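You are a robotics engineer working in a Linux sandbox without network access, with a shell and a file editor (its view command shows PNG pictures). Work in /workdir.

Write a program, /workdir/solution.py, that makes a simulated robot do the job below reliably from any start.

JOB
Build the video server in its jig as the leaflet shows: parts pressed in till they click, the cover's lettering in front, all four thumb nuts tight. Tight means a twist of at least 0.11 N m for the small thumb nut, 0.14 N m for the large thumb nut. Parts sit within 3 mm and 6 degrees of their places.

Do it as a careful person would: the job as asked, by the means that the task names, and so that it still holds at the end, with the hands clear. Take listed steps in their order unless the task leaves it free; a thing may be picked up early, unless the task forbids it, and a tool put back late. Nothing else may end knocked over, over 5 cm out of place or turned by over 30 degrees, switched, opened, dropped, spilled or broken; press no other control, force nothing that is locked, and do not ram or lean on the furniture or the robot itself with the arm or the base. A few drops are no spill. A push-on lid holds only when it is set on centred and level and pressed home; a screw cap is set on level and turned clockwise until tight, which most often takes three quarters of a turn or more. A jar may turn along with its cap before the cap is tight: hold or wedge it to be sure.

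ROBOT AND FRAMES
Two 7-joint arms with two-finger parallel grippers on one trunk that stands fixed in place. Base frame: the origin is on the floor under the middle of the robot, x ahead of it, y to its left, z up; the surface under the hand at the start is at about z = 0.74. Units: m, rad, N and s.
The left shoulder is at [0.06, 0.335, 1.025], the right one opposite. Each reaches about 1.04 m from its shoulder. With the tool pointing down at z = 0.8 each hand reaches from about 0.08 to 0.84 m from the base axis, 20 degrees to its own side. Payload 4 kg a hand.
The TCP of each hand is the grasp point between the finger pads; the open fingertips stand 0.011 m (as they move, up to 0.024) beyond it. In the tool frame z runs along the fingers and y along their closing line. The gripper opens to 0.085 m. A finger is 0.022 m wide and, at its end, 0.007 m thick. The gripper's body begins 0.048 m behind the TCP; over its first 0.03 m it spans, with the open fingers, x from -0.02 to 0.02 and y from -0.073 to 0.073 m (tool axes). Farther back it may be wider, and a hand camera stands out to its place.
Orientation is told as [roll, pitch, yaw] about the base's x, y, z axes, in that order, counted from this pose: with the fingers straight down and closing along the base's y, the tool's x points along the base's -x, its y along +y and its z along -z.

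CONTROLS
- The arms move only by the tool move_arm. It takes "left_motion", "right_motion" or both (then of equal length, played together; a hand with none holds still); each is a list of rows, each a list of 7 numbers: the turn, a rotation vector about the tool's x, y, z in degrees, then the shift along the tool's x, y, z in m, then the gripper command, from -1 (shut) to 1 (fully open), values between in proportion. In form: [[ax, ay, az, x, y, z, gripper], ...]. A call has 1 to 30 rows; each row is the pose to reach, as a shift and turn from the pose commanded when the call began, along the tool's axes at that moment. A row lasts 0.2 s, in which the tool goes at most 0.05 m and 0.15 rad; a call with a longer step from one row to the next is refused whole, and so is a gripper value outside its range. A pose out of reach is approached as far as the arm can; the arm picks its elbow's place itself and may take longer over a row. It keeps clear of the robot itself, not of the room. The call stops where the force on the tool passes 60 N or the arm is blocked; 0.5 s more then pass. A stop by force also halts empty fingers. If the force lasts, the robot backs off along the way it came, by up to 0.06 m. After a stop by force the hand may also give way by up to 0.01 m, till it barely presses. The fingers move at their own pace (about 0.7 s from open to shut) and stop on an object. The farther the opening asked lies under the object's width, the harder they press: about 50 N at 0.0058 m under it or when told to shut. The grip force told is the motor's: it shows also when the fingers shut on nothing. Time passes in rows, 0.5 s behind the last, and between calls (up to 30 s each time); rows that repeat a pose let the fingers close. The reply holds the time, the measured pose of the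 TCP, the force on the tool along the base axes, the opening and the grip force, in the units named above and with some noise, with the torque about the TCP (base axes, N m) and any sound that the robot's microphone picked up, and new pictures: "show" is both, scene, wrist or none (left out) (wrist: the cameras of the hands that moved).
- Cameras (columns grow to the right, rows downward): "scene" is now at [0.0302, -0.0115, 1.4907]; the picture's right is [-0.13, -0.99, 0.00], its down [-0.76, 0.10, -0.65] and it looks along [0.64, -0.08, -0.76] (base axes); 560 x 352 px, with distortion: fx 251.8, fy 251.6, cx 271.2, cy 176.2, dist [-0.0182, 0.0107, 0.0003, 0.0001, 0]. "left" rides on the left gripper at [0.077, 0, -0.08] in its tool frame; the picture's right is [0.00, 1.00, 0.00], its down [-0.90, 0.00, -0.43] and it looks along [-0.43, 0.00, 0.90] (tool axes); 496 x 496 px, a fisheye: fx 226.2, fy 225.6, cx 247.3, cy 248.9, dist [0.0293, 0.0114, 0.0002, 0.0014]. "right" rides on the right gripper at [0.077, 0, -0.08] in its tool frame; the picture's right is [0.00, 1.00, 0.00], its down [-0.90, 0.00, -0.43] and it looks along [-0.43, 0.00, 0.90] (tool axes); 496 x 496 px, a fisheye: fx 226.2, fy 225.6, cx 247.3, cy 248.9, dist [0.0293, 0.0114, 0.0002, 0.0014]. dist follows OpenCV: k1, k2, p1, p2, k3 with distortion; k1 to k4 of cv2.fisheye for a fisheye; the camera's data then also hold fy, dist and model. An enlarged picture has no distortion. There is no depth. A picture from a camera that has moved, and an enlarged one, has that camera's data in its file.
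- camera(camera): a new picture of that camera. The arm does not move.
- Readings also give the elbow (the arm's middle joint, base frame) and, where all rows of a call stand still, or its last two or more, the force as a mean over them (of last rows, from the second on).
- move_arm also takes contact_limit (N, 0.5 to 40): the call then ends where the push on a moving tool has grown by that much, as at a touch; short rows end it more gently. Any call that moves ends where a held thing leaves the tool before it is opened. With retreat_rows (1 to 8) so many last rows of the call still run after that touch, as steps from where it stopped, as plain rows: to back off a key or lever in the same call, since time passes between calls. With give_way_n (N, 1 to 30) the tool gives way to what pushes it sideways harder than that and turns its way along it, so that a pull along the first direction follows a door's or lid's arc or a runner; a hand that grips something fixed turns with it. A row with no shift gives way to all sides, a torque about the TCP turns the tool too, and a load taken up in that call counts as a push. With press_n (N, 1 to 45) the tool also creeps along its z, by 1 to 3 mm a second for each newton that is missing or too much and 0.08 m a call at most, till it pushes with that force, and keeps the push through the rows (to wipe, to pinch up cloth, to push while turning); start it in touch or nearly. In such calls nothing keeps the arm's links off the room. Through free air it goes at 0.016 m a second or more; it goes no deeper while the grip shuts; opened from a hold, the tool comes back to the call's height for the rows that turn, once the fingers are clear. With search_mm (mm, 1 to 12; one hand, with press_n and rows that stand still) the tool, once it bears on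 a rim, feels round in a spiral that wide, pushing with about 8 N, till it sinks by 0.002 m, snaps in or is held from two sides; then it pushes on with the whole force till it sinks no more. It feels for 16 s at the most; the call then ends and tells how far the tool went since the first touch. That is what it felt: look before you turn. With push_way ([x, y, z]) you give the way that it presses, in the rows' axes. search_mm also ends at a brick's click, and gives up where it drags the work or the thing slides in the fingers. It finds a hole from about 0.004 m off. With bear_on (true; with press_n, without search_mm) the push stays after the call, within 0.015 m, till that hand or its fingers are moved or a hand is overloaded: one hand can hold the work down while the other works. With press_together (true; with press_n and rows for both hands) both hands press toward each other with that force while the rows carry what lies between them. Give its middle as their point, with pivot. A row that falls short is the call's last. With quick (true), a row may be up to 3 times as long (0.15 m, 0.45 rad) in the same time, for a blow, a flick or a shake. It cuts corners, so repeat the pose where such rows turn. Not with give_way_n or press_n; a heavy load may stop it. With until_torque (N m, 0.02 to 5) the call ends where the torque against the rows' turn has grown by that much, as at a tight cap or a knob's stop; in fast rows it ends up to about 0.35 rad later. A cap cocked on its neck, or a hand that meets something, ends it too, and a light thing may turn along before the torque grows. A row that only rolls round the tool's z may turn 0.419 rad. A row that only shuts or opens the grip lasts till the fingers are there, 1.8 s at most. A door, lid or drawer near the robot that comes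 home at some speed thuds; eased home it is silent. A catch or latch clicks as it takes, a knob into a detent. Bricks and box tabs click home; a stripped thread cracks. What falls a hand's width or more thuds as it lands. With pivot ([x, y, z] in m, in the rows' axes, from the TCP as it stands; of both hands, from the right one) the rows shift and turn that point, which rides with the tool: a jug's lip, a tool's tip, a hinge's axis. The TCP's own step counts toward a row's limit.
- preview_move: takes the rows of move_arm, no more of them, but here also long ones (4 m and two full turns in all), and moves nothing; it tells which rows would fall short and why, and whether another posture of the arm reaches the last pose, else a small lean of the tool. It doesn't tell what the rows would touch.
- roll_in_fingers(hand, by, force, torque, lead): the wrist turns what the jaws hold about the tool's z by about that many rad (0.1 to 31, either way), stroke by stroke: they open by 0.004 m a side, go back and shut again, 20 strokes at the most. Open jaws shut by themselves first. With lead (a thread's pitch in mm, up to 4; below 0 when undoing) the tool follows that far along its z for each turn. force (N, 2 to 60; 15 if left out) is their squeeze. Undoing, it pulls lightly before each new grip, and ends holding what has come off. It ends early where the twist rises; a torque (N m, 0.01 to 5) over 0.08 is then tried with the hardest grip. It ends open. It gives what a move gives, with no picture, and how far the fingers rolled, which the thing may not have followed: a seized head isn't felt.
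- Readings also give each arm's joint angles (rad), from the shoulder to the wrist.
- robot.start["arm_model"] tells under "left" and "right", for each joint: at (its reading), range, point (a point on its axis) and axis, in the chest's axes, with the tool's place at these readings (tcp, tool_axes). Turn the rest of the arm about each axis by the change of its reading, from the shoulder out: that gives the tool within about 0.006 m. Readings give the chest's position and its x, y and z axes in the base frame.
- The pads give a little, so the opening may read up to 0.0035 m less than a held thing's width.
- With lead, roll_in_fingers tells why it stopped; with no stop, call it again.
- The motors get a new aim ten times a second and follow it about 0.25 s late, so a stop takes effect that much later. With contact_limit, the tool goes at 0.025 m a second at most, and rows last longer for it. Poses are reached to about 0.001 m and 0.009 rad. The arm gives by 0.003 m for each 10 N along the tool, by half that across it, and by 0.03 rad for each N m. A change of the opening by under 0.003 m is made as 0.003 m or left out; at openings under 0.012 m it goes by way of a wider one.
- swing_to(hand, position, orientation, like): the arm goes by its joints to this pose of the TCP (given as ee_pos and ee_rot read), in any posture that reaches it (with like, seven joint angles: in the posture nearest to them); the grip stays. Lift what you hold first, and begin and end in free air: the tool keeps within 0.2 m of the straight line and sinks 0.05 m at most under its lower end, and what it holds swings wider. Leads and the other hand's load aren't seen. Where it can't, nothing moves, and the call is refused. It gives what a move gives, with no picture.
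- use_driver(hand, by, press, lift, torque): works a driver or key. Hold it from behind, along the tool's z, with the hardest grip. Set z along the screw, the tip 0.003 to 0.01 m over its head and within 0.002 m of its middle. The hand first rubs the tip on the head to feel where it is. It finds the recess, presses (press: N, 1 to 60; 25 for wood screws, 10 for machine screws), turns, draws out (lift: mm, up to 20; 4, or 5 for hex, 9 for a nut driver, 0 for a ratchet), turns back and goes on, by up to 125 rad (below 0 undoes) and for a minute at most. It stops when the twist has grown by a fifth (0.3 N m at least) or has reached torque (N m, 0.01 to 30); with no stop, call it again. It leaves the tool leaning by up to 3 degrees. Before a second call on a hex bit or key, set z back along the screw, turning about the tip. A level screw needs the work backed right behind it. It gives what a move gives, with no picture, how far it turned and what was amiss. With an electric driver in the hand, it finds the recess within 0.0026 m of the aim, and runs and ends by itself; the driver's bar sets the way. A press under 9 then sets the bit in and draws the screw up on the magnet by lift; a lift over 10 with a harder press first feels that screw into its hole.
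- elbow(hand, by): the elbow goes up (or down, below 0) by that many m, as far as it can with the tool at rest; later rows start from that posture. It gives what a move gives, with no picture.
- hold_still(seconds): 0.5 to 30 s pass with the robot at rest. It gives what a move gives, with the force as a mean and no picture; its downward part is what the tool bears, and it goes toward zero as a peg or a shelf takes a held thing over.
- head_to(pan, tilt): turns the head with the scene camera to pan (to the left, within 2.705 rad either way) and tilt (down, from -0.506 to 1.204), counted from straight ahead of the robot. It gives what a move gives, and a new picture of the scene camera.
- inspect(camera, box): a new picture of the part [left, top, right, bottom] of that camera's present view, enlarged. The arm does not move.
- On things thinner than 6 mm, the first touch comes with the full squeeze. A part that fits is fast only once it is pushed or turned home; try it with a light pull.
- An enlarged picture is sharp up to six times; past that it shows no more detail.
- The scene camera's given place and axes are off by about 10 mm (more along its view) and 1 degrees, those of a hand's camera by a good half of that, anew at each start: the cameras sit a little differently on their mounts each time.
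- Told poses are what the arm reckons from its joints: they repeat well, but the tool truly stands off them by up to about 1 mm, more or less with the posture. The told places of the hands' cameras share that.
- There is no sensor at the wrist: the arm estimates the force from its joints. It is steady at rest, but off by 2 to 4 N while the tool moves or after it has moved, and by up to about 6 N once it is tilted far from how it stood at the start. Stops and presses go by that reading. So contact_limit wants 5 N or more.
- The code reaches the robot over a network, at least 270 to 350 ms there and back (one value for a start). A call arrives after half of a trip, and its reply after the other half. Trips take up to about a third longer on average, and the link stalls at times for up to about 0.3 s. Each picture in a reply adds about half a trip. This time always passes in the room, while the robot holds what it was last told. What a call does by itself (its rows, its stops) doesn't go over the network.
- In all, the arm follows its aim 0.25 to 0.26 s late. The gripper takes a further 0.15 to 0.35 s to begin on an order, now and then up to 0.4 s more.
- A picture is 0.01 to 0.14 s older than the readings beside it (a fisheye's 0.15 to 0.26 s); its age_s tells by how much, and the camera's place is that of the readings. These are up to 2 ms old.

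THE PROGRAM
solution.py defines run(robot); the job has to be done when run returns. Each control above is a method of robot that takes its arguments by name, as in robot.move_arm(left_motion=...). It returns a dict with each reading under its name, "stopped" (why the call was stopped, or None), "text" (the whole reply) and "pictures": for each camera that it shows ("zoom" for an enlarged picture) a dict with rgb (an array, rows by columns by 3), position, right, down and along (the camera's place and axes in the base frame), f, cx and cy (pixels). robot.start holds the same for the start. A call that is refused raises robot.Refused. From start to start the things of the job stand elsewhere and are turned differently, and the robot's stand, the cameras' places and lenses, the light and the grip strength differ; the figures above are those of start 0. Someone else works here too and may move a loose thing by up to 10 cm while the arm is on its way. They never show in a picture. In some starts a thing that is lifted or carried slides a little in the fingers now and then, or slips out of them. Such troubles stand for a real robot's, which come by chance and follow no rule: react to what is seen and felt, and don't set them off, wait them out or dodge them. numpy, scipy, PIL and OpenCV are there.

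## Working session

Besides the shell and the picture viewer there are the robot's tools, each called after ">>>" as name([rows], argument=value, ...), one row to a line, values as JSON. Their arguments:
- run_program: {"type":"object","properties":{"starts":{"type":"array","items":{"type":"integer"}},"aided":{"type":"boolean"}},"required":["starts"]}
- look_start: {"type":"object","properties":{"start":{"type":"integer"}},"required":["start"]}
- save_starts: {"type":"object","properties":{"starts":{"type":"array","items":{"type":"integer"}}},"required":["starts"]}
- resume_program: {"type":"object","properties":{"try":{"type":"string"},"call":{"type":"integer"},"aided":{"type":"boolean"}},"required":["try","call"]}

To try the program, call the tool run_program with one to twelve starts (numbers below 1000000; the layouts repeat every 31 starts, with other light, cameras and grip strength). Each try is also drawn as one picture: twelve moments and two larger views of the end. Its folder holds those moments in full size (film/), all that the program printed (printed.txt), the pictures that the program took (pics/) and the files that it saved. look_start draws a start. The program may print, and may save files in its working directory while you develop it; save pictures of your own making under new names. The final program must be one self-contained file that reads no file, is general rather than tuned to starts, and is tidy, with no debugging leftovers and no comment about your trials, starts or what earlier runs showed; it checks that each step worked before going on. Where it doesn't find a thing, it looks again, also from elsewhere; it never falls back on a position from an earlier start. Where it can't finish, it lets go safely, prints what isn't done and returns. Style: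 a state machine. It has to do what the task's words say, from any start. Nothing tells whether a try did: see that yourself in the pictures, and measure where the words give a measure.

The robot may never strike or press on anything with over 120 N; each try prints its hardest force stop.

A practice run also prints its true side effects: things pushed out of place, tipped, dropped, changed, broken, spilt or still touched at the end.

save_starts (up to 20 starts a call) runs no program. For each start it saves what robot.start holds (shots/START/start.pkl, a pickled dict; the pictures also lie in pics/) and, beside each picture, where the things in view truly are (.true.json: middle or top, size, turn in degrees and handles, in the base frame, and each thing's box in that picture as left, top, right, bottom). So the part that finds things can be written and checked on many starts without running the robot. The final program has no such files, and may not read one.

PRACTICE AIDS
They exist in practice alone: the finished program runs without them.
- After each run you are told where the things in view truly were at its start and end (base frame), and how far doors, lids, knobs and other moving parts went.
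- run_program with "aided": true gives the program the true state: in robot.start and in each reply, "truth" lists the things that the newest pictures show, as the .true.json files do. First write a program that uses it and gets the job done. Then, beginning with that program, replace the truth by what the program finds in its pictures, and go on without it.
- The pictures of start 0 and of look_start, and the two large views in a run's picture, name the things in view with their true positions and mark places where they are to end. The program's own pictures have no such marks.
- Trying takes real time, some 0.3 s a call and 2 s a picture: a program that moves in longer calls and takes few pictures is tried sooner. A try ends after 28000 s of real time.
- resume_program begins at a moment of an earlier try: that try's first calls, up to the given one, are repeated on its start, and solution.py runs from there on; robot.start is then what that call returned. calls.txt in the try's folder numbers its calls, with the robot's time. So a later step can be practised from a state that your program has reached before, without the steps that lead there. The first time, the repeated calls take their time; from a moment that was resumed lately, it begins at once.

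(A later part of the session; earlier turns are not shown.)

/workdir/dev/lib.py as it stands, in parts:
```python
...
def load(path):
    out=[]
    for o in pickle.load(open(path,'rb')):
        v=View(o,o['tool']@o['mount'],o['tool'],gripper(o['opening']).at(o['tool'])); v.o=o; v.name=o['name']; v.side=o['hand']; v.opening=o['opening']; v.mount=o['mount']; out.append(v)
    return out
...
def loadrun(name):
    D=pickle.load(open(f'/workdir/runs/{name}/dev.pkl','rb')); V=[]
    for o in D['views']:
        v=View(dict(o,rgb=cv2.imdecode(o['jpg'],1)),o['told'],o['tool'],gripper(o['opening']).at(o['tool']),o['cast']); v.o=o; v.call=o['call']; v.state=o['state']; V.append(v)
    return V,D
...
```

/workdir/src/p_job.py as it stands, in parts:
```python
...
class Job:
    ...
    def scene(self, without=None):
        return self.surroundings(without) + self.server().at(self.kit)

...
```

```bash
cd /workdir && sed -n 322,349p src/p_job.py; cat runs/022_start19/log.txt | grep '^\[' | cut -c1-210 | grep -v '== \(choose\|plan\|align\|check\|insert\|grip\|locate\)' | head -170
```

```text
    def check(self):
        part, hand = self.part, self.move.hand
        view = hand.look(np.r_[part.solid().corners(), patch(part.centre(), 0.04)], 0.05)
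        share, T = fit([view], part.kind.solid, part.pose, self.scene(part), 3 * MM, (0.001, 0.001, 0.003, 0.02, 0.02, 0.02))
        note('check', part, share, T, view)
        part.seated, self.move = True, None
        return self.choose

    def recover(self, trouble):
        print('Trouble:', trouble)
        self.part.tries += 1
        if self.part.tries > 4:
            return None
        if self.move is None:
            return self.locate
        hand = self.move.hand
        if self.holding():
            hand.move(shifted(hand.pose, 10 * MM * UP))
            return self.align
        if hand.load is not None:
            self.part.pose, self.part.last_place = None, np.r_[hand.pose[:2, 3], self.kit[2, 3]]
        self.release(4 * MM, 30 * MM)
        self.move = None
        return self.locate


def run(robot):
    Job(robot).run()
[170 540s] # recognise network card 1.24/0.82 1.24/0.81 1.19/0.82 err [-0.34  0.63 -0.28] tilt 90/90
[170 540s] # plan network card left tool [ 0.   19.12 20.12] z [ 0. -1.  0.] y [1. 0. 0.] w 44.0 aside [-39.94 282.63   5.05] tilts [0, 0]
[173 551s] # pregrasp network card 0.83 [-0.19 -0.73 -0.    0.11 -0.01 -0.13] err [-0.57 -0.09 -0.32] tilt 90/90
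[175 556s] # gripped network card 0.0441 0.044
[178 564s] # align network card 0.8 [ 0.52 -0.1   0.35 -0.04 -0.06  0.06] server 0 [0. 0. 0. 0. 0. 0.]
[178 564s] == set_aside network card
[180 569s]     move_arm {'contact_limit': 5} stopped in row 9 (left hand): CONTACT 
[180 569s] # down network card [-0.25 -0.29  0.19  0.02 -0.1   0.16] F [1.5 0.  1.7] w 0.0441
[186 580s] # recognise network card 1.21/0.77 0.40/0.31 -0.01/0.12 err [ 0.36  0.19 -1.07] tilt 90/90
[186 580s] # plan network card left tool [ 0.   21.75 36.75] z [ 0.   -0.92 -0.38] y [-1. -0.  0.] w 44.0 aside [-30.   300.     0.08] tilts [22, 68]
[189 592s] # pregrasp network card 0.89 [-0.74 -1.    0.3   0.01 -0.03 -0.11] err [-0.35 -0.84 -0.77] tilt 90/90
[191 597s] # gripped network card 0.0441 0.044
[194 604s] # align network card 0.8 [ 0.82 -0.23  0.13 -0.    0.02  0.15] server 0 [0. 0. 0. 0. 0. 0.]
[194 604s] == set_aside network card
[197 609s] # down network card [-0.57 -0.93 -2.11 -0.24 -0.01  0.03] F [-1.7 -0.6  3.7] w 0.0441
[203 619s] # recognise network card 0.96/0.79 0.96/0.79 0.13/0.23 err [-0.4   0.73 -1.  ] tilt 0/0
[203 619s] # plan network card left tool [-0.    0.   41.01] z [ 0.  0. -1.] y [0. 1. 0.] w 10.0  [-8.  -8.  11.6] tilts [0, 0]
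[205 623s] # pregrasp network card 0.76 [ 0.74 -0.23  0.07 -0.    0.11 -0.19] err [ 0.38  0.49 -0.93] tilt 0/0
[207 629s] # gripped network card 0.0099 0.01
[210 634s] # align network card 0.73 [ 0.02 -0.15 -0.13  0.36 -0.04  0.13] server 0.71 [ 0.43  0.39  0.02 -0.07 -0.09  0.14]
[214 640s]     move_arm {'contact_limit': 8} stopped in row 7 (left hand): CONTACT 
[214 640s] # down network card [-0.31 -0.48  4.81  0.08 -0.21  0.11] F [0.1 0.  3. ] w 0.0099
[215 642s] # pressed network card [-0.41 -0.48  4.61 -0.04 -0.26  0.11] F [-1.83  1.17  9.95] w 0.0099
[216 644s] # pressed network card [ 0.09 -0.58  3.01 -0.09  0.02  0.11] F [-6.39  5.18 20.02] w 0.0099
[217 646s]     move_arm {'press_n': 36, 'push_way': [0.0, -0.0, 1.0]}  {'heard': 'snap'}
[217 646s] # pressed network card [ 0.49 -0.78 -2.09 -0.09 -0.21  0.17] F [-9.77  8.67 31.07] w 0.0099
[218 648s] # pressed network card [  3.09  -0.78 -10.59  -0.32  -0.67   0.23] F [-9.26  9.6  37.38] w 0.0096
[220 651s]     off left 2 [ -2.7    0.8  -26.9   -0.06   0.74  -0.46] F [0.7 0.9 0.5] w 0.0144 0.0
[220 651s]     short left [ -2.7    0.8  -26.9   -0.06   0.74  -0.46] [0.524, 1.108, -0.396, 0.908, 0.382, 1.189, 2.288] margin 1.0
[221 651s] # check network card 0.69 [ 0.03 -0.43 -0.67  0.63  0.12 -0.14] err [-0.08  0.18 -0.69] tilt 0/1
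[225 660s] # recognise power block 1.02/0.80 0.60/0.45 0.40/0.26 err [-0.26  0.82 -0.52] tilt 0/0
[225 660s] # plan power block left tool [-12.57   0.    44.1 ] z [ 0.26  0.   -0.97] y [0. 1. 0.] w 20.0  [ 8.  76.  11.6] tilts [15, 15]
[227 666s] # pregrasp power block 0.0 [0. 0. 0. 0. 0. 0.] err [-0.26  0.82 -0.52] tilt 0/0
[227 666s] !! TROUBLE the power block has moved
[233 676s] # recognise power block 1.01/0.83 0.58/0.46 0.50/0.42 err [-0.12  0.93 -0.67] tilt 0/0
[233 676s] # plan power block left tool [12.57  0.   44.1 ] z [-0.26  0.   -0.97] y [ 0. -1. -0.] w 20.0  [ 8.  76.  11.6] tilts [15, 15]
[235 682s] # pregrasp power block 0.0 [0. 0. 0. 0. 0. 0.] err [ 73.88 -26.07  -0.67] tilt 0/0
[235 682s] !! TROUBLE the power block has moved
[241 693s] # recognise power block  
[241 693s] !! TROUBLE the power block is not where it was
[241 693s] == search power block
[245 698s] # recognise power block 1.03/0.84 0.96/0.74 0.89/0.71 err [-0.01  1.02 -0.95] tilt 0/0
[249 706s] # recognise power block 1.02/0.82 0.63/0.50 0.53/0.39 err [ 0.11  0.73 -0.81] tilt 0/0
[249 706s] # plan power block left tool [ 0.    0.   39.91] z [ 0. -0. -1.] y [1. 0. 0.] w 32.0  [ 8.  76.  11.6] tilts [0, 0]
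[252 716s] # pregrasp power block 0.84 [-0.05  0.08  0.01 -0.    0.03 -0.11] err [ 0.06  0.81 -0.8 ] tilt 0/0
[254 721s] # gripped power block 0.0321 0.032
[258 731s] # align power block 0.78 [-0.6  -0.07 -0.12 -0.01 -0.8  -0.02] server 0.67 [ 0.16 -0.17 -0.08  0.03  0.04  0.03]
[262 738s]     move_arm {'contact_limit': 8} stopped in row 6 (left hand): CONTACT 
[262 738s] # down power block [ 0.44  0.06  2.55  0.01  0.14 -0.15] F [-0.2  2.   3.3] w 0.0321
[263 740s] # pressed power block [ 0.54 -0.14  2.65  0.01  0.03 -0.15] F [-2.56  3.56 10.14] w 0.0321
[264 742s] # pressed power block [ 0.64 -0.24  2.55  0.01  0.03 -0.21] F [-6.42  6.32 21.51] w 0.0321
[265 743s]     move_arm {'press_n': 36, 'push_way': [-0.02, 0.0, 1.0]}  {'heard': 'snap'}
[265 743s] # pressed power block [ 0.54 -0.14 -2.05 -0.05 -0.26  0.14] F [-9.41  7.45 31.43] w 0.0321
[266 745s] # pressed power block [ 0.74 -1.84 -9.15 -0.16 -0.71  0.2 ] F [-11.65   8.65  38.22] w 0.0321
[268 749s]     off left 2 [  0.3    0.1  -25.3   -0.23   0.17  -0.12] F [-0.4 -0.2  4.6] w 0.036 0.2
[268 749s]     short left [  0.3    0.1  -25.3   -0.23   0.17  -0.12] [0.403, 0.995, -0.304, 1.138, 0.283, 1.026, 0.855] margin 1.0
[269 749s] # check power block 0.76 [ 0.91 -0.66 -1.05 -1.69 -0.02  0.11] err [ 0.01  1.34 -1.29] tilt 2/0
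[273 757s] # recognise memory module  
[273 757s] !! TROUBLE the memory module is not where it was
[273 757s] == search memory module
[290 782s] # recognise memory module 0.60/0.55 0.58/0.50 0.13/0.14 err [-1.33 -2.68  5.98] tilt 3/0
[295 796s] # recognise memory module  
[295 796s] !! TROUBLE the memory module is not where it was
[295 796s] == search memory module
[299 802s] # recognise memory module 0.76/0.62 0.72/0.61 -0.18/0.19 err [-0.04 -0.4  -0.89] tilt 0/0
[303 812s] # recognise memory module 0.83/0.63 0.78/0.65 -0.16/0.14 err [-0.35  0.61 -0.83] tilt 1/0
[303 812s] # plan memory module left tool [-0.    0.   33.27] z [ 0.  0. -1.] y [0. 1. 0.] w 68.0  [-42.   21.   11.6] tilts [1, 0]
[305 818s] # pregrasp memory module 0.75 [ 0.44 -0.29  0.08  0.02  0.23 -0.29] err [ 0.15  0.31 -0.75] tilt 1/0
[307 823s] # gripped memory module 0.0681 0.068
[311 833s] # align memory module 0.79 [-0.47 -0.01 -0.02 -0.15 -0.82 -0.05] server 0.66 [-0.28 -0.99  0.11  0.05  0.03 -0.36]
[315 840s]     move_arm {'contact_limit': 8} stopped in row 6 (left hand): CONTACT 
[315 840s] # down memory module [0.42 0.05 5.33 0.16 0.   0.24] F [-0.8  0.7  3. ] w 0.0681
[316 857s]     move_arm {'press_n': 12, 'search_mm': 4, 'push_way': [-0.01, 0.0, 1.0]}  {'the left tool went since the first touch': [0.0017, -0.0006, -0.0022]}
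[316 857s] # searched memory module [ 1.92 -0.65  2.83  0.1  -0.51  1.74] F [-1.18  1.83  9.92] w 0.0681
[317 859s] # pressed memory module [ 1.92 -0.75  2.73  0.1  -0.28  2.37] F [-1.09  4.21 11.28] w 0.0681
[318 861s] # pressed memory module [ 4.22 -0.15  0.93 -0.17 -0.63  3.34] F [-2.65  6.36 20.7 ] w 0.0681
[319 863s] # pressed memory module [ 4.32 -0.25 -6.77 -0.34 -0.92  3.57] F [-3.2   8.24 29.21] w 0.0681
[320 865s] # pressed memory module [  4.72  -0.45 -10.47  -0.17  -0.69   3.52] F [-6.02 11.44 40.96] w 0.0681
[322 869s]     off left 2 [ -1.2    0.3  -26.6    0.39   0.19   0.18] F [ 3.2 -1.5  8.3] w 0.0705 2.2
[322 869s]     short left [ -1.2    0.3  -26.6    0.39   0.19   0.18] [0.778, 0.97, 0.22, 1.187, -0.195, 0.991, -0.602] margin 1.0
[323 869s] # check memory module 0.55 [ 1.85  1.01  0.43 -0.44 -0.19 -0.39] err [-1.27  1.03 -3.59] tilt 1/10
[324 875s]     off left 20 [-2.65  1.19 -3.42 -0.42  0.35  0.23] F [-0.4 -0.1  1.6] w 0.072 0.0
[328 884s] # recognise heat sink 1.19/0.83 0.50/0.18 0.40/0.26 err [-0.26 -0.29 -0.06] tilt 0/0
[328 884s] # plan heat sink right tool [25.71  0.   36.02] z [-0.5   0.   -0.87] y [0. 1. 0.] w 40.0  [-4.  35.  13.5] tilts [30, 30]
[330 889s] # pregrasp heat sink 0.88 [-0.6   0.73 -0.   -0.    0.   -0.03] err [-0.85  0.45 -0.06] tilt 0/0
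[332 894s] # gripped heat sink 0.0399 0.04
[335 899s] # align heat sink 0.86 [ 0.57  0.65  0.2   0.01 -0.13 -0.04] server 0.58 [-1.09  0.86  0.01  0.    0.    0.38]
[338 904s]     off right 6 [ 0.58 -0.48  3.78 -0.14 -0.36 -0.08] F [ 0.2 -1.8  3.6] w 0.0399 28.1
[338 904s] # down heat sink [ 0.58 -0.48  0.78 -0.14 -0.36 -0.08] F [ 0.2 -1.8  3.6] w 0.0399
[339 906s] # pressed heat sink [ 0.68 -0.48  0.58 -0.09 -0.77 -0.23] F [-2.01 -3.02 10.64] w 0.0399
[340 908s] # pressed heat sink [ 0.28 -0.28 -0.52 -0.38 -0.88 -0.11] F [-5.5  -5.13 21.29] w 0.0399
[341 910s]     move_arm {'press_n': 36, 'push_way': [-0.5, -0.0, 0.87]}  {'heard': 'snap'}
[341 910s] # pressed heat sink [ 2.28 -0.78 -4.82 -0.48 -1.28 -0.17] F [-7.24 -6.78 31.02] w 0.0399
[342 912s] # pressed heat sink [ 4.38 -0.78 -7.82 -0.09 -1.68 -0.12] F [-7.01 -7.75 40.17] w 0.0399
[344 916s]     off right 2 [  0.4    0.   -26.9    0.05   1.09  -0.31] F [6.7 1.3 0.7] w 0.0453 3.4
[344 916s]     short right [  0.4    0.   -26.9    0.05   1.09  -0.31] [0.377, 0.85, -0.529, 1.838, 1.546, 0.705, -2.019] margin 1.0
[345 916s] # check heat sink 0.88 [-0.15 -0.09 -0.47  0.06  0.27  0.08] err [-1.39  0.37 -0.1 ] tilt 0/0
[349 924s] # recognise cooling fan 1.32/0.87 1.20/0.90 0.64/0.35 err [-0.14  0.61 -0.49] tilt 0/0
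[349 924s] # plan cooling fan right tool [-0.   -0.   27.18] z [ 0.  0. -1.] y [-1.  0.  0.] w 40.0  [-4.  35.  33.5] tilts [0, 0]
[351 929s] # pregrasp cooling fan 0.89 [-0.36 -0.13  0.08 -0.08 -0.14 -0.04] err [-0.52  0.49 -0.41] tilt 0/0
[353 934s] # gripped cooling fan 0.0399 0.04
[355 940s]     off right 14 [ 1.09  0.78 -1.85 -0.04  0.1  -0.31] F [ 0.2 -0.2  0.6] w 0.0399 28.1
[356 940s] # align cooling fan 0.82 [-0.77  0.63 -0.04 -0.02  0.08 -0.1 ] server 0.6 [ 0.9  -0.26 -0.24  0.06 -0.01  0.05]
[359 946s]     move_arm {'contact_limit': 8} stopped in row 6 (right hand): CONTACT 
[359 946s] # down cooling fan [ 0.41  0.02  1.59 -0.18  0.13  0.26] F [0.5 0.7 1.7] w 0.0399
[360 948s] # pressed cooling fan [ 0.61  0.22  1.39 -0.18  0.01  0.26] F [-2.32 -1.08 10.11] w 0.0399
[361 950s] # pressed cooling fan [ 0.61  0.42  1.19 -0.18 -0.39  0.14] F [-5.52 -3.73 21.6 ] w 0.0399
[362 951s]     move_arm {'press_n': 36, 'push_way': [0.0, 0.0, 1.0]}  {'heard': 'snap'}
[362 951s] # pressed cooling fan [ 0.01  0.42 -1.61 -0.18 -0.16  0.2 ] F [-9.47 -6.14 32.11] w 0.0399
[363 953s] # pressed cooling fan [ 0.11  1.42 -7.41  0.04 -0.22  0.14] F [-12.09  -7.15  39.67] w 0.0399
[365 957s]     off right 2 [  0.3   -2.1  -28.7   -0.11   0.11   0.  ] F [ 0.4 -0.9 -0.6] w 0.0441 0.0
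[365 957s]     short right [  0.3   -2.1  -28.7   -0.11   0.11   0.  ] [0.311, 0.962, -0.422, 1.236, 0.403, 1.026, -2.349] margin 1.0
[366 957s] # check cooling fan 0.83 [ 0.91  0.47  0.16 -0.23  0.32  0.14] err [ 0.51  0.67 -0.14] tilt 0/0
[370 967s] # recognise disk cage 1.12/0.72 0.53/0.37 0.52/0.38 err [ 0.07 -0.13 -1.37] tilt 0/0
[370 967s] # plan disk cage right tool [26.41  0.   36.96] z [ 0.  0. -1.] y [0. 1. 0.] w 52.0  [  0. -63.   3.] tilts [0, 0]
[372 972s] # pregrasp disk cage 0.79 [-0.18  0.46  0.36  0.12  0.08 -0.12] err [-0.09  0.3  -1.01] tilt 0/0
[374 977s] # gripped disk cage 0.0516 0.052
[377 986s] # align disk cage 0.72 [ 0.1   0.5  -0.1   0.17  0.15  0.04] server 0.66 [ 0.87  0.36 -0.05 -0.05  0.07  0.12]
[381 992s]     off right 7 [0.12 0.95 4.61 0.17 0.37 0.21] F [-0.3  1.6  6.3] w 0.0516 25.3
[381 992s] # down disk cage [0.12 0.95 1.61 0.17 0.37 0.21] F [-0.3  1.6  6.3] w 0.0516
[382 994s] # pressed disk cage [0.32 1.15 1.51 0.17 0.48 0.21] F [-1.13  1.05 10.48] w 0.0516
[383 996s] # pressed disk cage [0.62 1.25 0.71 0.17 0.08 0.04] F [-4.12 -1.18 21.12] w 0.0516
[384 998s] # pressed disk cage [ 2.02  1.55 -8.69  0.18 -0.44  0.04] F [-4.16 -1.45 26.69] w 0.0516
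[385 1000s] # pressed disk cage [ 2.22  1.55 -8.79  0.   -0.44 -0.01] F [-8.32 -3.31 42.1 ] w 0.0516
[387 1004s]     off right 2 [ -1.2   -1.4  -26.6    0.11   0.63   0.34] F [1.2 0.1 3.9] w 0.0561 0.4
[387 1004s]     short right [ -1.2   -1.4  -26.6    0.11   0.63   0.34] [-0.14, 1.246, -1.171, 1.278, 1.122, 1.307, 2.142] margin 1.0
[388 1004s] # check disk cage 0.72 [ 0.47  0.74  1.62  0.04  0.22 -0.06] err [ 0.17  0.29 -0.18] tilt 0/0
[389 1008s]     off right 14 [-2.56 -0.25 -1.05  0.11 -0.23 -0.01] F [-0.7 -1.3  0.1] w 0.0561 0.0
[392 1012s] # recognise small disk 1.12/0.88 1.10/0.88 0.16/0.16 err [-0.25 -0.82  1.28] tilt 0/0
[392 1012s] # plan small disk right tool [-24.38   0.    80.06] z [ 0.  0. -1.] y [ 0. -1.  0.] w 15.0  [  0.  -78.    7.7] tilts [0, 0]
[394 1019s] # pregrasp small disk 0.72 [ 0.73  0.93 -0.18 -0.01 -0.19  0.05] err [0.37 0.12 1.1 ] tilt 0/0
[396 1024s] # gripped small disk 0.0153 0.015
[399 1029s] # align small disk 0.79 [ 0.62  0.49  0.06  0.02 -0.22 -0.09] server 0.63 [-0.01 -0.09  0.02  0.02  0.06 -0.08]
[404 1039s]     move_arm {'contact_limit': 8} stopped in row 17 (right hand): CONTACT 
[404 1039s] # down small disk [ 1.06  0.46  3.52 -0.05 -0.6   0.11] F [1.4 0.4 0. ] w 0.0147
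[405 1041s] # pressed small disk [ 0.96  0.86  3.02 -0.05 -0.72  0.11] F [ 0.71 -0.89  7.97] w 0.0147
[406 1043s]     move_arm {'press_n': 24, 'push_way': [-0.0, -0.0, 1.0]}  {'heard': 'snap'}
[406 1043s] # pressed small disk [ 0.46  0.36  1.42 -0.05 -0.6   0.11] F [-3.02 -3.19 19.7 ] w 0.0147
[407 1045s]     move_arm {'press_n': 36, 'push_way': [-0.0, -0.0, 1.0]}  {'heard': 'snap'}
[407 1045s] # pressed small disk [ 1.96  0.36 -5.58 -0.11 -0.72  0.1 ] F [-4.72 -4.44 27.74] w 0.0147
[408 1047s] # pressed small disk [  4.06   0.16 -23.18  -0.11  -1.12   0.1 ] F [-2.67 -4.47 30.3 ] w 0.0147
[410 1050s]     off right 2 [ -3.9    0.1  -17.6    0.06   0.92  -0.12] F [ 1.6 -0.1  0.3] w 0.0195 0.1
[410 1050s]     short right [ -3.9    0.1  -17.6    0.06   0.92  -0.12] [-0.03, 0.876, -0.695, 1.499, 0.628, 0.997, -0.836] margin 1.0
[411 1050s] # check small disk 0.78 [ 0.14  1.07  0.65 -0.27 -0.32  0.22] err [-0.41  0.71  0.61] tilt 0/0
[415 1058s] # recognise small disk 1.08/0.83 1.03/0.83 0.38/0.49 err [-0.21  0.13 -0.46] tilt 0/0
[415 1058s] # plan small disk right tool [-0.    0.   89.56] z [ 0.  0. -1.] y [0. 1. 0.] w 15.0  [  0.  -48.    7.7] tilts [0, 0]
[417 1064s] # pregrasp small disk 0.78 [-0.14 -0.31  0.15  0.    0.13 -0.03] err [-0.27 -0.18 -0.32] tilt 0/0
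[419 1068s] # gripped small disk 0.0153 0.015
[423 1078s] # align small disk 0.83 [ 1.2   0.57 -0.29 -0.03  0.57 -0.16] server 0.61 [ 0.08  0.19 -0.06 -0.04  0.04  0.09]
[427 1087s]     off right 17 [ 0.32  0.36  4.07 -0.12 -0.24 -0.12] F [0.  0.1 4.8] w 0.0147 25.9
[427 1087s] # down small disk [ 0.32  0.36  1.07 -0.12 -0.24 -0.12] F [0.  0.1 4.8] w 0.0147
[428 1089s] # pressed small disk [ 0.22  0.26  0.97 -0.01 -0.41 -0.06] F [-0.26  0.14  9.38] w 0.0147
[429 1091s]     move_arm {'press_n': 24, 'push_way': [0.01, 0.0, 1.0]}  {'heard': 'snap'}
[429 1091s] # pressed small disk [ 0.32  1.46 -0.13 -0.12 -0.53 -0.18] F [-3.6  -0.68 19.28] w 0.0147
[430 1092s] # pressed small disk [ 1.62  1.16 -7.73 -0.01 -1.04 -0.23] F [-4.38 -2.52 27.47] w 0.0147
[431 1094s] # pressed small disk [  3.42   1.06 -25.93  -0.01  -1.22  -0.23] F [-1.92 -2.87 29.8 ] w 0.0147
[433 1098s]     off right 2 [ -3.5   -0.8  -20.1    0.23   1.03   0.06] F [-0.1  4.1 -2.1] w 0.0189 0.0
[433 1098s]     short right [ -3.5   -0.8  -20.1    0.23   1.03   0.06] [-0.127, 1.138, -1.178, 1.356, 1.058, 1.311, 2.063] margin 1.0
[434 1098s] # check small disk 0.89 [-0.18  0.71  0.64 -0.01  0.33 -0.22] err [-0.18  0.41  0.55] tilt 1/0
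[435 1102s]     off right 12 [ 1.   -1.4   1.5   0.    0.    0.29] F [ 1.2 -0.6 -0.2] w 0.0195 0.1
[439 1110s] # recognise server cover 1.05/0.74 1.00/0.75 0.77/0.46 err [ 0.05  1.28 -0.87] tilt 0/0
[439 1110s] # plan server cover left tool [  0.     1.34 118.17] z [ 0.   -0.13 -0.99] y [1. 0. 0.] w 14.0  [ 0. -0.  3.] tilts [8, 8]
[441 1120s] # pregrasp server cover 0.73 [-0.01 -0.06 -0.09 -0.18 -0.07  0.06] err [-0.03  1.39 -0.96] tilt 0/0
[443 1126s] # gripped server cover 0.0141 0.014
[446 1131s] # align server cover 0.22 [-0.07  0.08  0.32  0.01 -0.15 -0.  ] server 0.0 [ 0.  0.  0. -0. -0. -0.]
[450 1145s]     move_arm {'contact_limit': 8} stopped in row 23 (left hand): CONTACT 
[450 1145s] # down server cover [ 0.46  0.55 12.3  -0.19  0.11 -0.1 ] F [-0.1  1.   0.6] w 0.0141
[451 1147s] # pressed server cover [ 0.46  0.45 12.   -0.19  0.06 -0.09] F [-1.31  2.78  7.39] w 0.0141
[452 1149s] # pressed server cover [ 0.46  0.45 12.   -0.19 -0.06 -0.19] F [-4.19  4.95 18.2 ] w 0.0141
[453 1151s] # pressed server cover [ 0.56  0.45 11.8  -0.37 -0.28 -0.16] F [-8.46  8.06 30.21] w 0.0141
```

```bash
cd /workdir && cat runs/022_start19/log.txt | grep '^\[' | cut -c1-210 | grep -v '== \(choose\|plan\|align\|check\|insert\|grip\|locate\)' | tail -n +171; ls runs/022_start19 runs/022_start19/film; cat runs/022_start19/printed.txt | tail -5; ls shots | head -40
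```

```text
[454 1153s] # pressed server cover [ 0.66 -2.85 -7.7  -0.65 -0.57 -0.23] F [-7.24  4.8  28.29] w 0.0135
[456 1157s]     off left 2 [ -0.1    2.6  -23.     0.69   0.57   0.15] F [-1.3  0.4  1.8] w 0.018 0.0
[456 1157s]     short left [ -0.1    2.6  -23.     0.69   0.57   0.15] [0.841, 0.977, 0.607, 0.991, -0.641, 1.271, -1.861] margin 1.0
[457 1157s] # check server cover 0.75 [ 0.84 -0.94 -0.79 -0.31 -0.27 -0.33] err [-0.73  1.08 -1.44] tilt 0/0
[463 1172s] # recognise large thumb nut 1.03/0.64 0.77/0.49 0.63/0.30 err [ 0.61 -0.22 -0.84] tilt 0/0
[463 1172s] # plan large thumb nut right tool [-0.    0.   28.98] z [ 0.  0. -1.] y [ 0. -1.  0.] w 18.0  [-0.02 99.99 94.  ] tilts [0, 0]
[465 1178s] # pregrasp large thumb nut 0.66 [-0.8   0.09  0.17  0.02  0.09 -0.  ] err [-0.17 -0.12 -0.67] tilt 0/0
[467 1183s] # gripped large thumb nut 0.0195 0.018
[469 1187s]     move_arm {} stopped in row 4 (right hand): the held thing left the tool 
[469 1187s] !! TROUBLE the hand did not get through
[471 1190s] == search large thumb nut
[475 1195s] # recognise large thumb nut 1.25/0.80 0.91/0.61 0.67/0.31 err [-0.23  0.76 -1.14] tilt 0/0
[479 1204s] # recognise large thumb nut 0.96/0.57 0.77/0.50 0.61/0.27 err [ 0.04  0.33 -0.83] tilt 0/0
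[479 1204s] # plan large thumb nut right tool [-0.    0.   28.98] z [ 0.  0. -1.] y [ 0. -1.  0.] w 18.0  [-0.02 99.99 94.  ] tilts [0, 0]
[481 1208s] # pregrasp large thumb nut 0.74 [-0.38 -0.11  0.14  0.02  0.14 -0.  ] err [-0.33  0.22 -0.69] tilt 0/0
[483 1213s] # gripped large thumb nut 0.0183 0.018
[486 1219s] # align large thumb nut 0.77 [-0.12  0.6  -0.34 -0.   -0.36 -0.  ] server 0.67 [ 1.66 -0.74 -0.22  0.09 -0.1   0.14]
[489 1225s]     move_arm {'contact_limit': 8} stopped in row 6 (right hand): CONTACT 
[489 1225s] # down large thumb nut [-0.56 -1.14 -1.14 -0.33 -0.12  0.21] F [ 1.5 -0.4  2. ] w 0.0183
[489 1225s] == screw large thumb nut
[491 1229s] # stroke [581.27  28.55 867.14  52.49 172.18   0.  ] 3.2
[496 1254s] # turned [1.23 0.05 1.06] [ 1.1  0.  -0.9] [0.581, 0.029, 0.846] 127.0
[502 1294s] # turned [0.23 1.35 1.36] [ 1.  -0.4 -0.6] [0.581, 0.03, 0.844] 149.0
[504 1309s] # turned [ 0.93 -0.25  1.66] [2.  0.5 1.2] [0.581, 0.03, 0.843] 149.0
[506 1329s]     roll_in_fingers {'hand': 'right', 'by': 3.2, 'lead': 0.8, 'torque': 0.28} the twist at the wrist rose to the torque asked for {'fingers rolled': 0.541, 'strokes': 2}
[506 1329s] # rolled large thumb nut [ 0.53  0.35  1.06  0.07  0.09 -8.26] F [ 2.55  0.14 -0.1 ] w 0.0285
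[508 1342s]     roll_in_fingers {'hand': 'right', 'by': 3.2, 'lead': 0.8, 'torque': 0.28} the twist at the wrist rose to the torque asked for {'fingers rolled': 0.0, 'strokes': 2}
[508 1342s] # rolled large thumb nut [ 0.53  0.35  1.06  0.16  0.03 -1.79] F [ 1.4  -0.61 -0.27] w 0.0288
[510 1343s] # check large thumb nut 0.76 [ 0.11  1.56 -0.11 -0.1  -0.59 -0.  ] err [ 0.31  0.13 -0.21] tilt 1/0
[514 1352s] # recognise large thumb nut 1.07/0.67 0.83/0.56 0.12/0.00 err [ 0.04  0.12 -1.68] tilt 0/0
[514 1352s] # plan large thumb nut right tool [-0.   -0.   28.98] z [ 0.  0. -1.] y [ 0.87 -0.5   0.  ] w 18.0  [  -0.01 -100.     94.  ] tilts [0, 0]
[516 1357s] # pregrasp large thumb nut 0.66 [ 0.31 -0.82  0.15 -0.01  0.07 -0.  ] err [ 0.36 -0.7  -1.52] tilt 0/0
[518 1361s] # gripped large thumb nut 0.0192 0.018
[520 1364s]     move_arm {} stopped in row 1 (right hand): the held thing left the tool 
[520 1364s] !! TROUBLE the hand did not get through
[522 1367s] == search large thumb nut
[526 1373s] # recognise large thumb nut 1.24/0.82 0.96/0.65 0.68/0.33 err [-0.69  0.01 -0.51] tilt 0/0
[530 1381s] # recognise large thumb nut 1.07/0.65 0.86/0.57 0.66/0.30 err [-0.94 -0.45 -1.24] tilt 0/0
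[530 1381s] # plan large thumb nut right tool [-0.   -0.   28.98] z [ 0.  0. -1.] y [-0.87  0.5   0.  ] w 18.0  [  -0.01 -100.     94.  ] tilts [0, 0]
[532 1390s] # pregrasp large thumb nut 0.83 [ 0.7   1.47  0.2   0.13 -0.   -0.  ] err [-0.24  1.01 -1.04] tilt 0/0
[534 1394s] # gripped large thumb nut 0.0192 0.018
[536 1401s] Traceback (most recent call last):
runs/022_start19:
calls.txt
dev.pkl
film
film.png
log.txt
pics
printed.txt
solution.py

runs/022_start19/film:
00_531s.png
01_595s.png
02_627s.png
03_695s.png
04_773s.png
05_863s.png
06_910s.png
07_1012s.png
08_1124s.png
09_1248s.png
10_1316s.png
11_1401s.png
    if Dev.t>LIMIT: raise SystemError('time limit')
                    ^^^^^^^^^^^^^^^^^^^^^^^^^^^^^^^
SystemError: time limit

seated 13 calls 536 pics 95 cpu 46
0
1
10
11
12
13
14
15
16
17
18
19
2
3
4
5
6
7
8
9
```

```bash
cd /workdir && ls v | tr '\n' ' '; ls shots/19 shots/19/pics; python3 -c "
import json,glob
for f in glob.glob('shots/19/pics/*scene.true.json'):
    d=json.load(open(f))
    for t in (d if isinstance(d,list) else d.get('things',d)): print({k:v for k,v in t.items() if k!='box'})
"
```

```text
a.png a0.png a5.png a8.png b.png c.png list shots/19:
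pics
start.pkl

shots/19/pics:
000_left.json
000_left.png
000_left.true.json
000_right.json
000_right.png
000_right.true.json
000_scene.json
000_scene.png
000_scene.true.json
{'name': 'main board', 'centre': [0.73, -0.04, 0.766], 'size': [0.114, 0.1, 0.016], 'yaw': -90.0, 'tilt': 0, 'foot_top_z': [0.758, 0.774]}
{'name': 'server cover', 'centre': [0.74, 0.165, 0.804], 'size': [0.22, 0.12, 0.113], 'yaw': -90.0, 'tilt': 0, 'foot_top_z': [0.748, 0.861]}
{'name': 'small thumb nut', 'centre': [0.58, 0.08, 0.753], 'size': [0.015, 0.015, 0.011], 'yaw': -90.0, 'tilt': 0, 'foot_top_z': [0.748, 0.759]}
{'name': 'small thumb nut', 'centre': [0.58, 0.13, 0.753], 'size': [0.015, 0.015, 0.011], 'yaw': -90.0, 'tilt': 0, 'foot_top_z': [0.748, 0.759]}
{'name': 'heat sink', 'centre': [0.78, -0.139, 0.76], 'size': [0.04, 0.04, 0.025], 'yaw': -103.0, 'tilt': 0, 'foot_top_z': [0.748, 0.773]}
{'name': 'memory module', 'centre': [0.635, 0.11, 0.763], 'size': [0.068, 0.003, 0.03], 'yaw': -90.0, 'tilt': 0, 'foot_top_z': [0.748, 0.778]}
{'name': 'network card', 'centre': [0.587, 0.285, 0.753], 'size': [0.01, 0.044, 0.04], 'yaw': 76.0, 'tilt': 90, 'foot_top_z': [0.748, 0.758]}
{'name': 'power block', 'centre': [0.627, 0.25, 0.761], 'size': [0.02, 0.032, 0.026], 'yaw': -90.0, 'tilt': 0, 'foot_top_z': [0.748, 0.774]}
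{'name': 'cooling fan', 'centre': [0.568, -0.351, 0.753], 'size': [0.04, 0.04, 0.01], 'yaw': -31.0, 'tilt': 0, 'foot_top_z': [0.748, 0.758]}
{'name': 'disk cage', 'centre': [0.73, -0.25, 0.763], 'size': [0.052, 0.107, 0.03], 'yaw': -90.0, 'tilt': 0, 'foot_top_z': [0.748, 0.778]}
{'name': 'small disk', 'centre': [0.735, -0.33, 0.783], 'size': [0.015, 0.1, 0.07], 'yaw': -90.0, 'tilt': 0, 'foot_top_z': [0.748, 0.818]}
{'name': 'small disk', 'centre': [0.735, -0.39, 0.783], 'size': [0.015, 0.1, 0.07], 'yaw': -90.0, 'tilt': 0, 'foot_top_z': [0.748, 0.818]}
{'name': 'large thumb nut', 'centre': [0.617, -0.226, 0.754], 'size': [0.018, 0.018, 0.012], 'yaw': -152.0, 'tilt': 0, 'foot_top_z': [0.748, 0.76]}
{'name': 'large thumb nut', 'centre': [0.6, -0.275, 0.754], 'size': [0.018, 0.018, 0.012], 'yaw': -90.0, 'tilt': 0, 'foot_top_z': [0.748, 0.76]}
{'name': 'server chassis', 'centre': [0.58, -0.07, 0.797], 'size': [0.22, 0.12, 0.098], 'yaw': -90.0, 'tilt': 0, 'foot_top_z': [0.748, 0.846]}
{'name': 'server kit board', 'centre': [0.655, -0.07, 0.749], 'size': [0.74, 0.31, 0.018], 'yaw': -90.0, 'tilt': 0, 'foot_top_z': [0.74, 0.758]}
```

View /workdir/runs/022_start19/film.png

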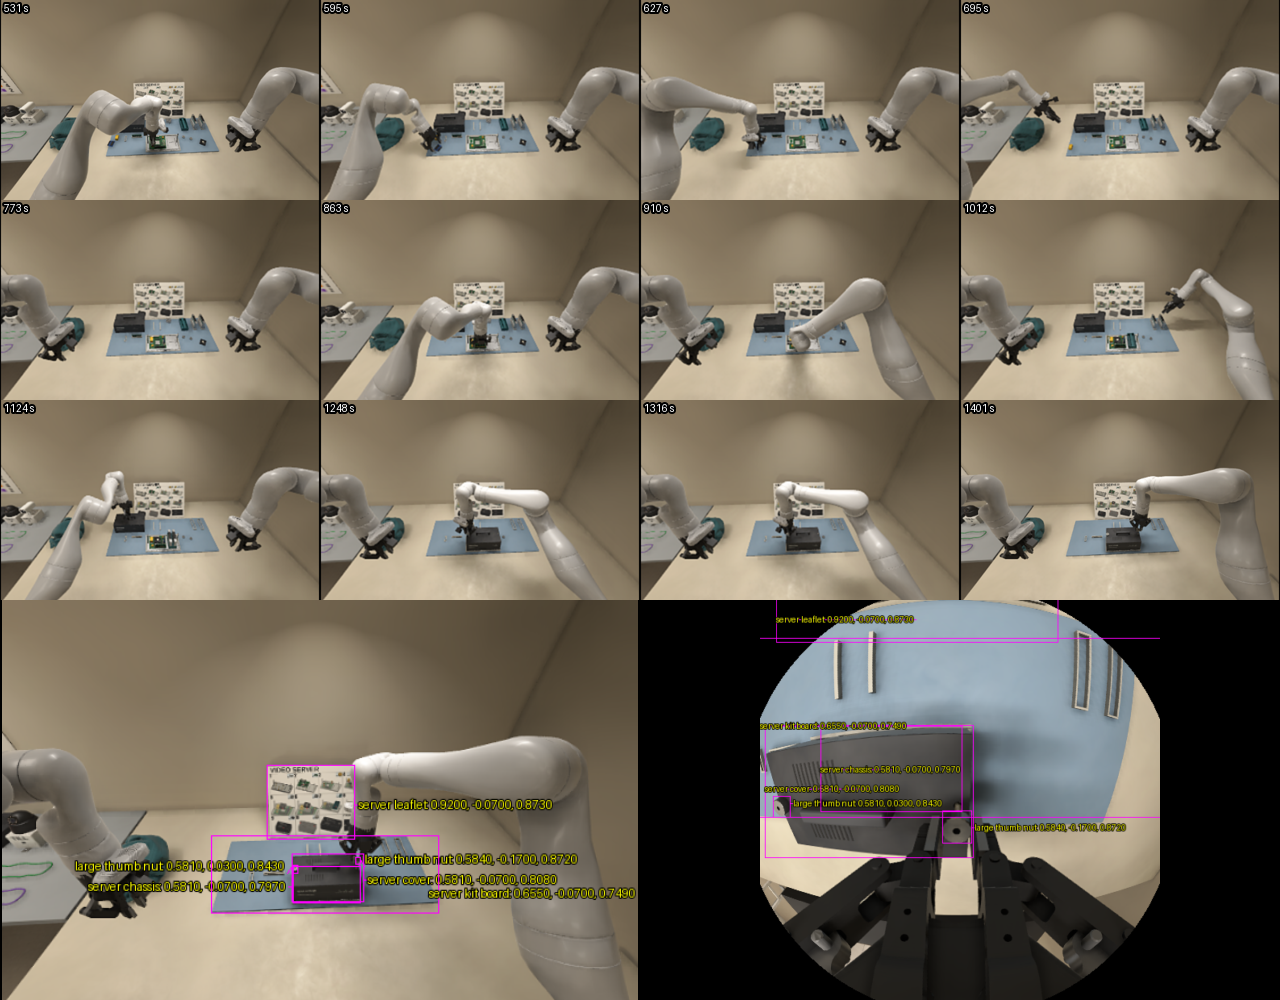

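```bash
cd /workdir && ls pics | head; for r in 002_start1 003_start1 004_start1; do echo $r; ls runs/$r runs/$r/pics | tr '\n' ' ' | cut -c1-700; echo; done
```

```text
002_start1
runs/002_start1: pics  runs/002_start1/pics: 000_left.json 000_left.png 000_right.json 000_right.png 000_scene.json 000_scene.png 

003_start1
runs/003_start1: calls.txt film film.png pics printed.txt solution.py  runs/003_start1/pics: 000_left.json 000_left.png 000_right.json 000_right.png 000_scene.json 000_scene.png 001_scene.json 001_scene.png 002_zoom.json 002_zoom.png 

004_start1
runs/004_start1: calls.txt film film.png pics printed.txt solution.py  runs/004_start1/pics: 000_left.json 000_left.png 000_right.json 000_right.png 000_scene.json 000_scene.png 003_right.json 003_right.png 003_scene.json 003_scene.png 004_zoom.json 004_zoom.png 005_zoom.json 005_zoom.png 
```

```bash
cd /workdir && python3 -c "
import cv2,numpy as np
a=[cv2.imread('runs/004_start1/pics/%s.png'%n) for n in ('004_zoom','005_zoom')]
print([x.shape for x in a])
a=[cv2.resize(x,None,fx=800/x.shape[1],fy=800/x.shape[1],interpolation=cv2.INTER_CUBIC) for x in a]
h=max(x.shape[0] for x in a)
cv2.imwrite('v/b.png',np.hstack([np.pad(x,((0,h-x.shape[0]),(0,0),(0,0))) for x in a]))
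"
```

```text
[(496, 496, 3), (350, 560, 3)]
```

View /workdir/v/b.png

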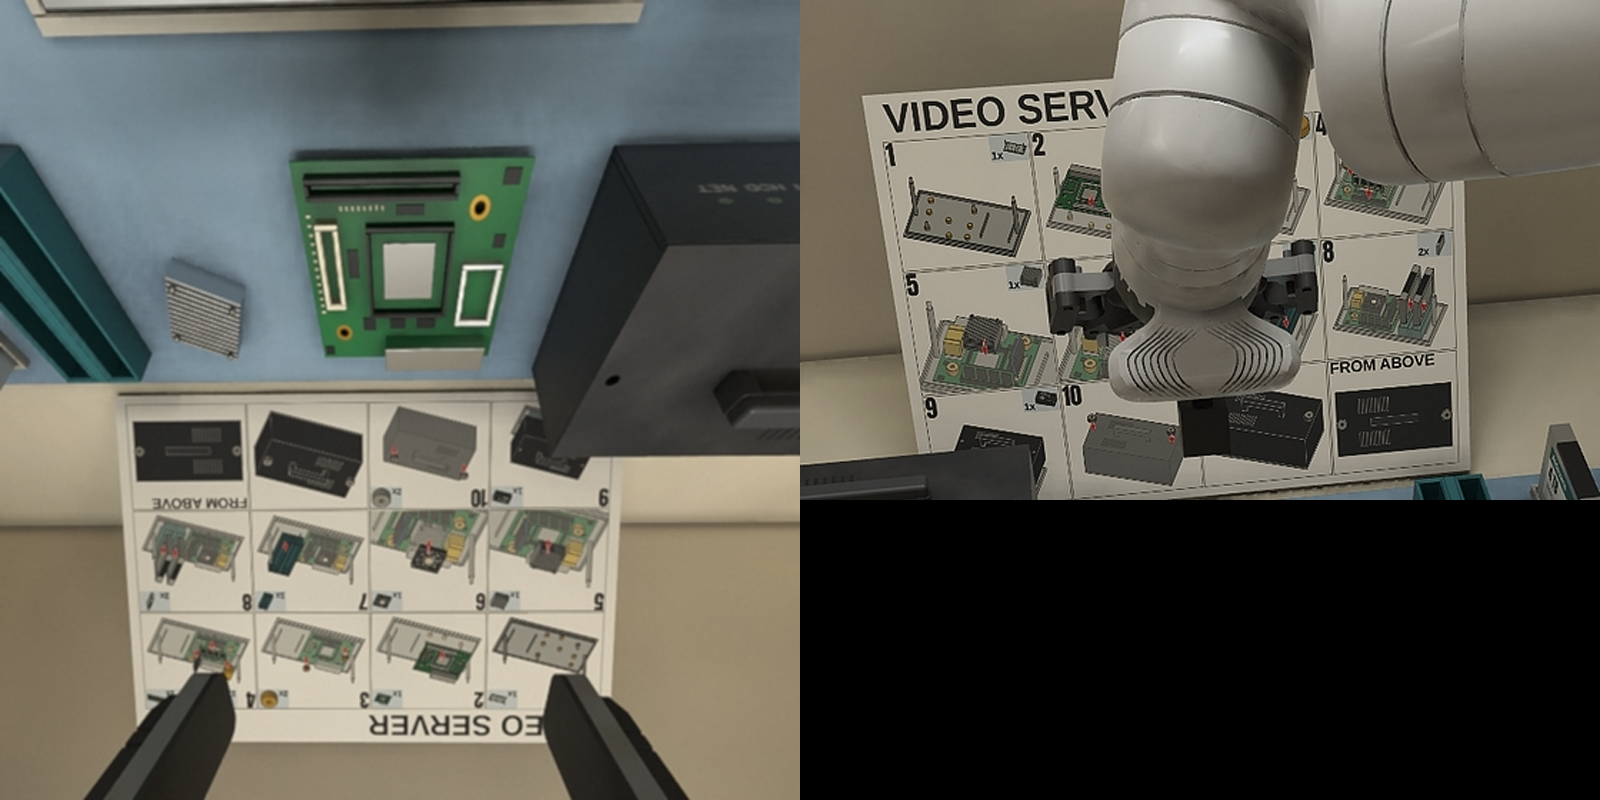

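```bash
cd /workdir && cat > dev/t.py <<'E'
exec(open('/workdir/dev/lib.py').read())
V,D=loadrun('022_start19')
last={}
for v in V:
    for k,ts in v.o['truth'].items():
        s=str([(t['centre'],t['foot_top_z'],t['tilt']) for t in ts if abs(t['centre'][0]-0.58)<0.06 and abs(t['centre'][1]+0.07)<0.12])
        if s!='[]' and last.get(k)!=s: print(v.call,v.state,k,s); last[k]=s
E
python3 dev/t.py | cut -c1-220
```

```text
168 locate main board [([0.58, -0.035, 0.766], [0.758, 0.774], 0)]
168 locate small thumb nut [([0.611, -0.075, 0.765], [0.76, 0.771], 0), ([0.547, 0.001, 0.765], [0.76, 0.771], 0)]
168 locate server chassis [([0.579, -0.069, 0.797], [0.748, 0.846], 0)]
210 align network card [([0.571, -0.077, 0.809], [0.788, 0.829], 1)]
221 check small thumb nut [([0.612, -0.076, 0.765], [0.76, 0.771], 0), ([0.548, 0.0, 0.765], [0.76, 0.771], 0)]
221 check network card [([0.572, -0.078, 0.78], [0.76, 0.8], 1)]
221 check server chassis [([0.58, -0.07, 0.797], [0.748, 0.846], 0)]
258 align power block [([0.588, 0.006, 0.8], [0.787, 0.813], 0)]
269 check main board [([0.581, -0.036, 0.766], [0.758, 0.774], 0)]
269 check small thumb nut [([0.612, -0.076, 0.765], [0.759, 0.77], 0), ([0.549, 0.0, 0.765], [0.76, 0.771], 0)]
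269 check network card [([0.572, -0.079, 0.78], [0.76, 0.8], 0)]
269 check power block [([0.589, 0.005, 0.773], [0.76, 0.786], 0)]
271 locate small thumb nut [([0.612, -0.076, 0.765], [0.76, 0.771], 0), ([0.549, 0.0, 0.765], [0.76, 0.771], 0)]
311 align memory module [([0.538, -0.049, 0.8], [0.785, 0.816], 1)]
323 check main board [([0.58, -0.035, 0.766], [0.758, 0.774], 0)]
323 check small thumb nut [([0.612, -0.076, 0.765], [0.759, 0.77], 0), ([0.548, 0.0, 0.765], [0.76, 0.771], 0)]
323 check memory module [([0.541, -0.049, 0.779], [0.764, 0.795], 10)]
323 check network card [([0.572, -0.078, 0.78], [0.76, 0.8], 0)]
323 check power block [([0.588, 0.006, 0.773], [0.76, 0.786], 0)]
326 locate small thumb nut [([0.612, -0.076, 0.765], [0.76, 0.771], 0), ([0.548, 0.0, 0.765], [0.76, 0.771], 0)]
326 locate memory module [([0.538, -0.052, 0.782], [0.759, 0.805], 14)]
335 align heat sink [([0.577, -0.035, 0.798], [0.786, 0.811], 0)]
345 check small thumb nut [([0.612, -0.076, 0.765], [0.759, 0.77], 0), ([0.548, 0.0, 0.765], [0.76, 0.771], 0)]
345 check heat sink [([0.576, -0.035, 0.774], [0.762, 0.787], 0)]
345 check memory module [([0.536, -0.051, 0.782], [0.761, 0.803], 12)]
347 locate small thumb nut [([0.612, -0.076, 0.765], [0.76, 0.771], 0), ([0.548, 0.0, 0.765], [0.76, 0.771], 0)]
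356 align cooling fan [([0.576, -0.033, 0.809], [0.804, 0.814], 0)]
366 check small thumb nut [([0.612, -0.075, 0.765], [0.76, 0.771], 0), ([0.548, 0.001, 0.765], [0.76, 0.771], 0)]
366 check memory module [([0.537, -0.051, 0.782], [0.761, 0.803], 12)]
366 check cooling fan [([0.576, -0.035, 0.787], [0.782, 0.792], 0)]
366 check server chassis [([0.58, -0.069, 0.797], [0.748, 0.846], 0)]
377 align disk cage [([0.579, -0.133, 0.792], [0.777, 0.807], 0)]
388 check main board [([0.581, -0.035, 0.766], [0.758, 0.774], 0)]
388 check small thumb nut [([0.613, -0.076, 0.765], [0.76, 0.771], 0), ([0.548, 0.0, 0.765], [0.76, 0.771], 0)]
388 check heat sink [([0.577, -0.035, 0.774], [0.762, 0.787], 0)]
388 check memory module [([0.537, -0.052, 0.782], [0.761, 0.803], 12)]
388 check network card [([0.573, -0.078, 0.78], [0.76, 0.8], 0)]
388 check power block [([0.589, 0.006, 0.773], [0.76, 0.786], 0)]
388 check cooling fan [([0.577, -0.035, 0.787], [0.782, 0.792], 0)]
388 check disk cage [([0.581, -0.132, 0.768], [0.753, 0.783], 0)]
388 check server chassis [([0.581, -0.07, 0.797], [0.748, 0.846], 0)]
399 align small disk [([0.581, -0.148, 0.835], [0.8, 0.87], 1)]
411 check small thumb nut [([0.613, -0.075, 0.765], [0.76, 0.771], 0), ([0.548, 0.0, 0.765], [0.76, 0.771], 0)]
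411 check disk cage [([0.581, -0.132, 0.767], [0.752, 0.782], 0)]
411 check small disk [([0.581, -0.147, 0.791], [0.756, 0.826], 0)]
423 align small disk [([0.581, -0.147, 0.791], [0.756, 0.826], 0), ([0.579, -0.117, 0.836], [0.8, 0.871], 1)]
434 check small thumb nut [([0.613, -0.076, 0.765], [0.76, 0.771], 0), ([0.549, 0.0, 0.765], [0.76, 0.771], 0)]
434 check small disk [([0.581, -0.147, 0.791], [0.756, 0.826], 0), ([0.581, -0.117, 0.791], [0.756, 0.826], 0)]
437 locate main board [([0.581, -0.036, 0.766], [0.758, 0.774], 0)]
437 locate small thumb nut [([0.613, -0.076, 0.765], [0.76, 0.771], 0), ([0.549, -0.001, 0.765], [0.76, 0.771], 0)]
437 locate heat sink [([0.577, -0.036, 0.774], [0.762, 0.787], 0)]
437 locate network card [([0.573, -0.079, 0.78], [0.76, 0.8], 0)]
437 locate power block [([0.589, 0.005, 0.773], [0.76, 0.786], 0)]
437 locate cooling fan [([0.577, -0.036, 0.787], [0.782, 0.792], 0)]
437 locate disk cage [([0.581, -0.133, 0.767], [0.752, 0.782], 0)]
437 locate small disk [([0.581, -0.148, 0.791], [0.756, 0.826], 0), ([0.581, -0.118, 0.791], [0.756, 0.826], 0)]
437 locate server chassis [([0.581, -0.071, 0.797], [0.748, 0.846], 0)]
446 align server cover [([0.581, -0.07, 0.91], [0.853, 0.968], 1)]
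457 check server cover [([0.582, -0.071, 0.808], [0.752, 0.865], 0)]
457 check small thumb nut [([0.613, -0.077, 0.765], [0.76, 0.771], 0), ([0.549, -0.001, 0.765], [0.76, 0.771], 0)]
457 check memory module [([0.538, -0.053, 0.782], [0.761, 0.803], 12)]
486 align large thumb nut [([0.581, 0.031, 0.874], [0.868, 0.88], 0)]
510 check main board [([0.581, -0.035, 0.766], [0.758, 0.774], 0)]
510 check server cover [([0.581, -0.07, 0.808], [0.752, 0.865], 0)]
510 check small thumb nut [([0.613, -0.076, 0.765], [0.76, 0.771], 0), ([0.549, 0.0, 0.765], [0.76, 0.771], 0)]
510 check heat sink [([0.577, -0.035, 0.774], [0.762, 0.787], 0)]
510 check memory module [([0.538, -0.052, 0.782], [0.761, 0.803], 12)]
510 check network card [([0.573, -0.078, 0.78], [0.76, 0.8], 0)]
510 check power block [([0.589, 0.006, 0.773], [0.76, 0.786], 0)]
510 check cooling fan [([0.577, -0.035, 0.787], [0.782, 0.792], 0)]
510 check disk cage [([0.581, -0.132, 0.767], [0.752, 0.782], 0)]
510 check small disk [([0.581, -0.147, 0.791], [0.756, 0.826], 0), ([0.581, -0.117, 0.791], [0.756, 0.826], 0)]
510 check large thumb nut [([0.581, 0.03, 0.843], [0.837, 0.849], 0)]
510 check server chassis [([0.581, -0.07, 0.797], [0.748, 0.846], 0)]
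```

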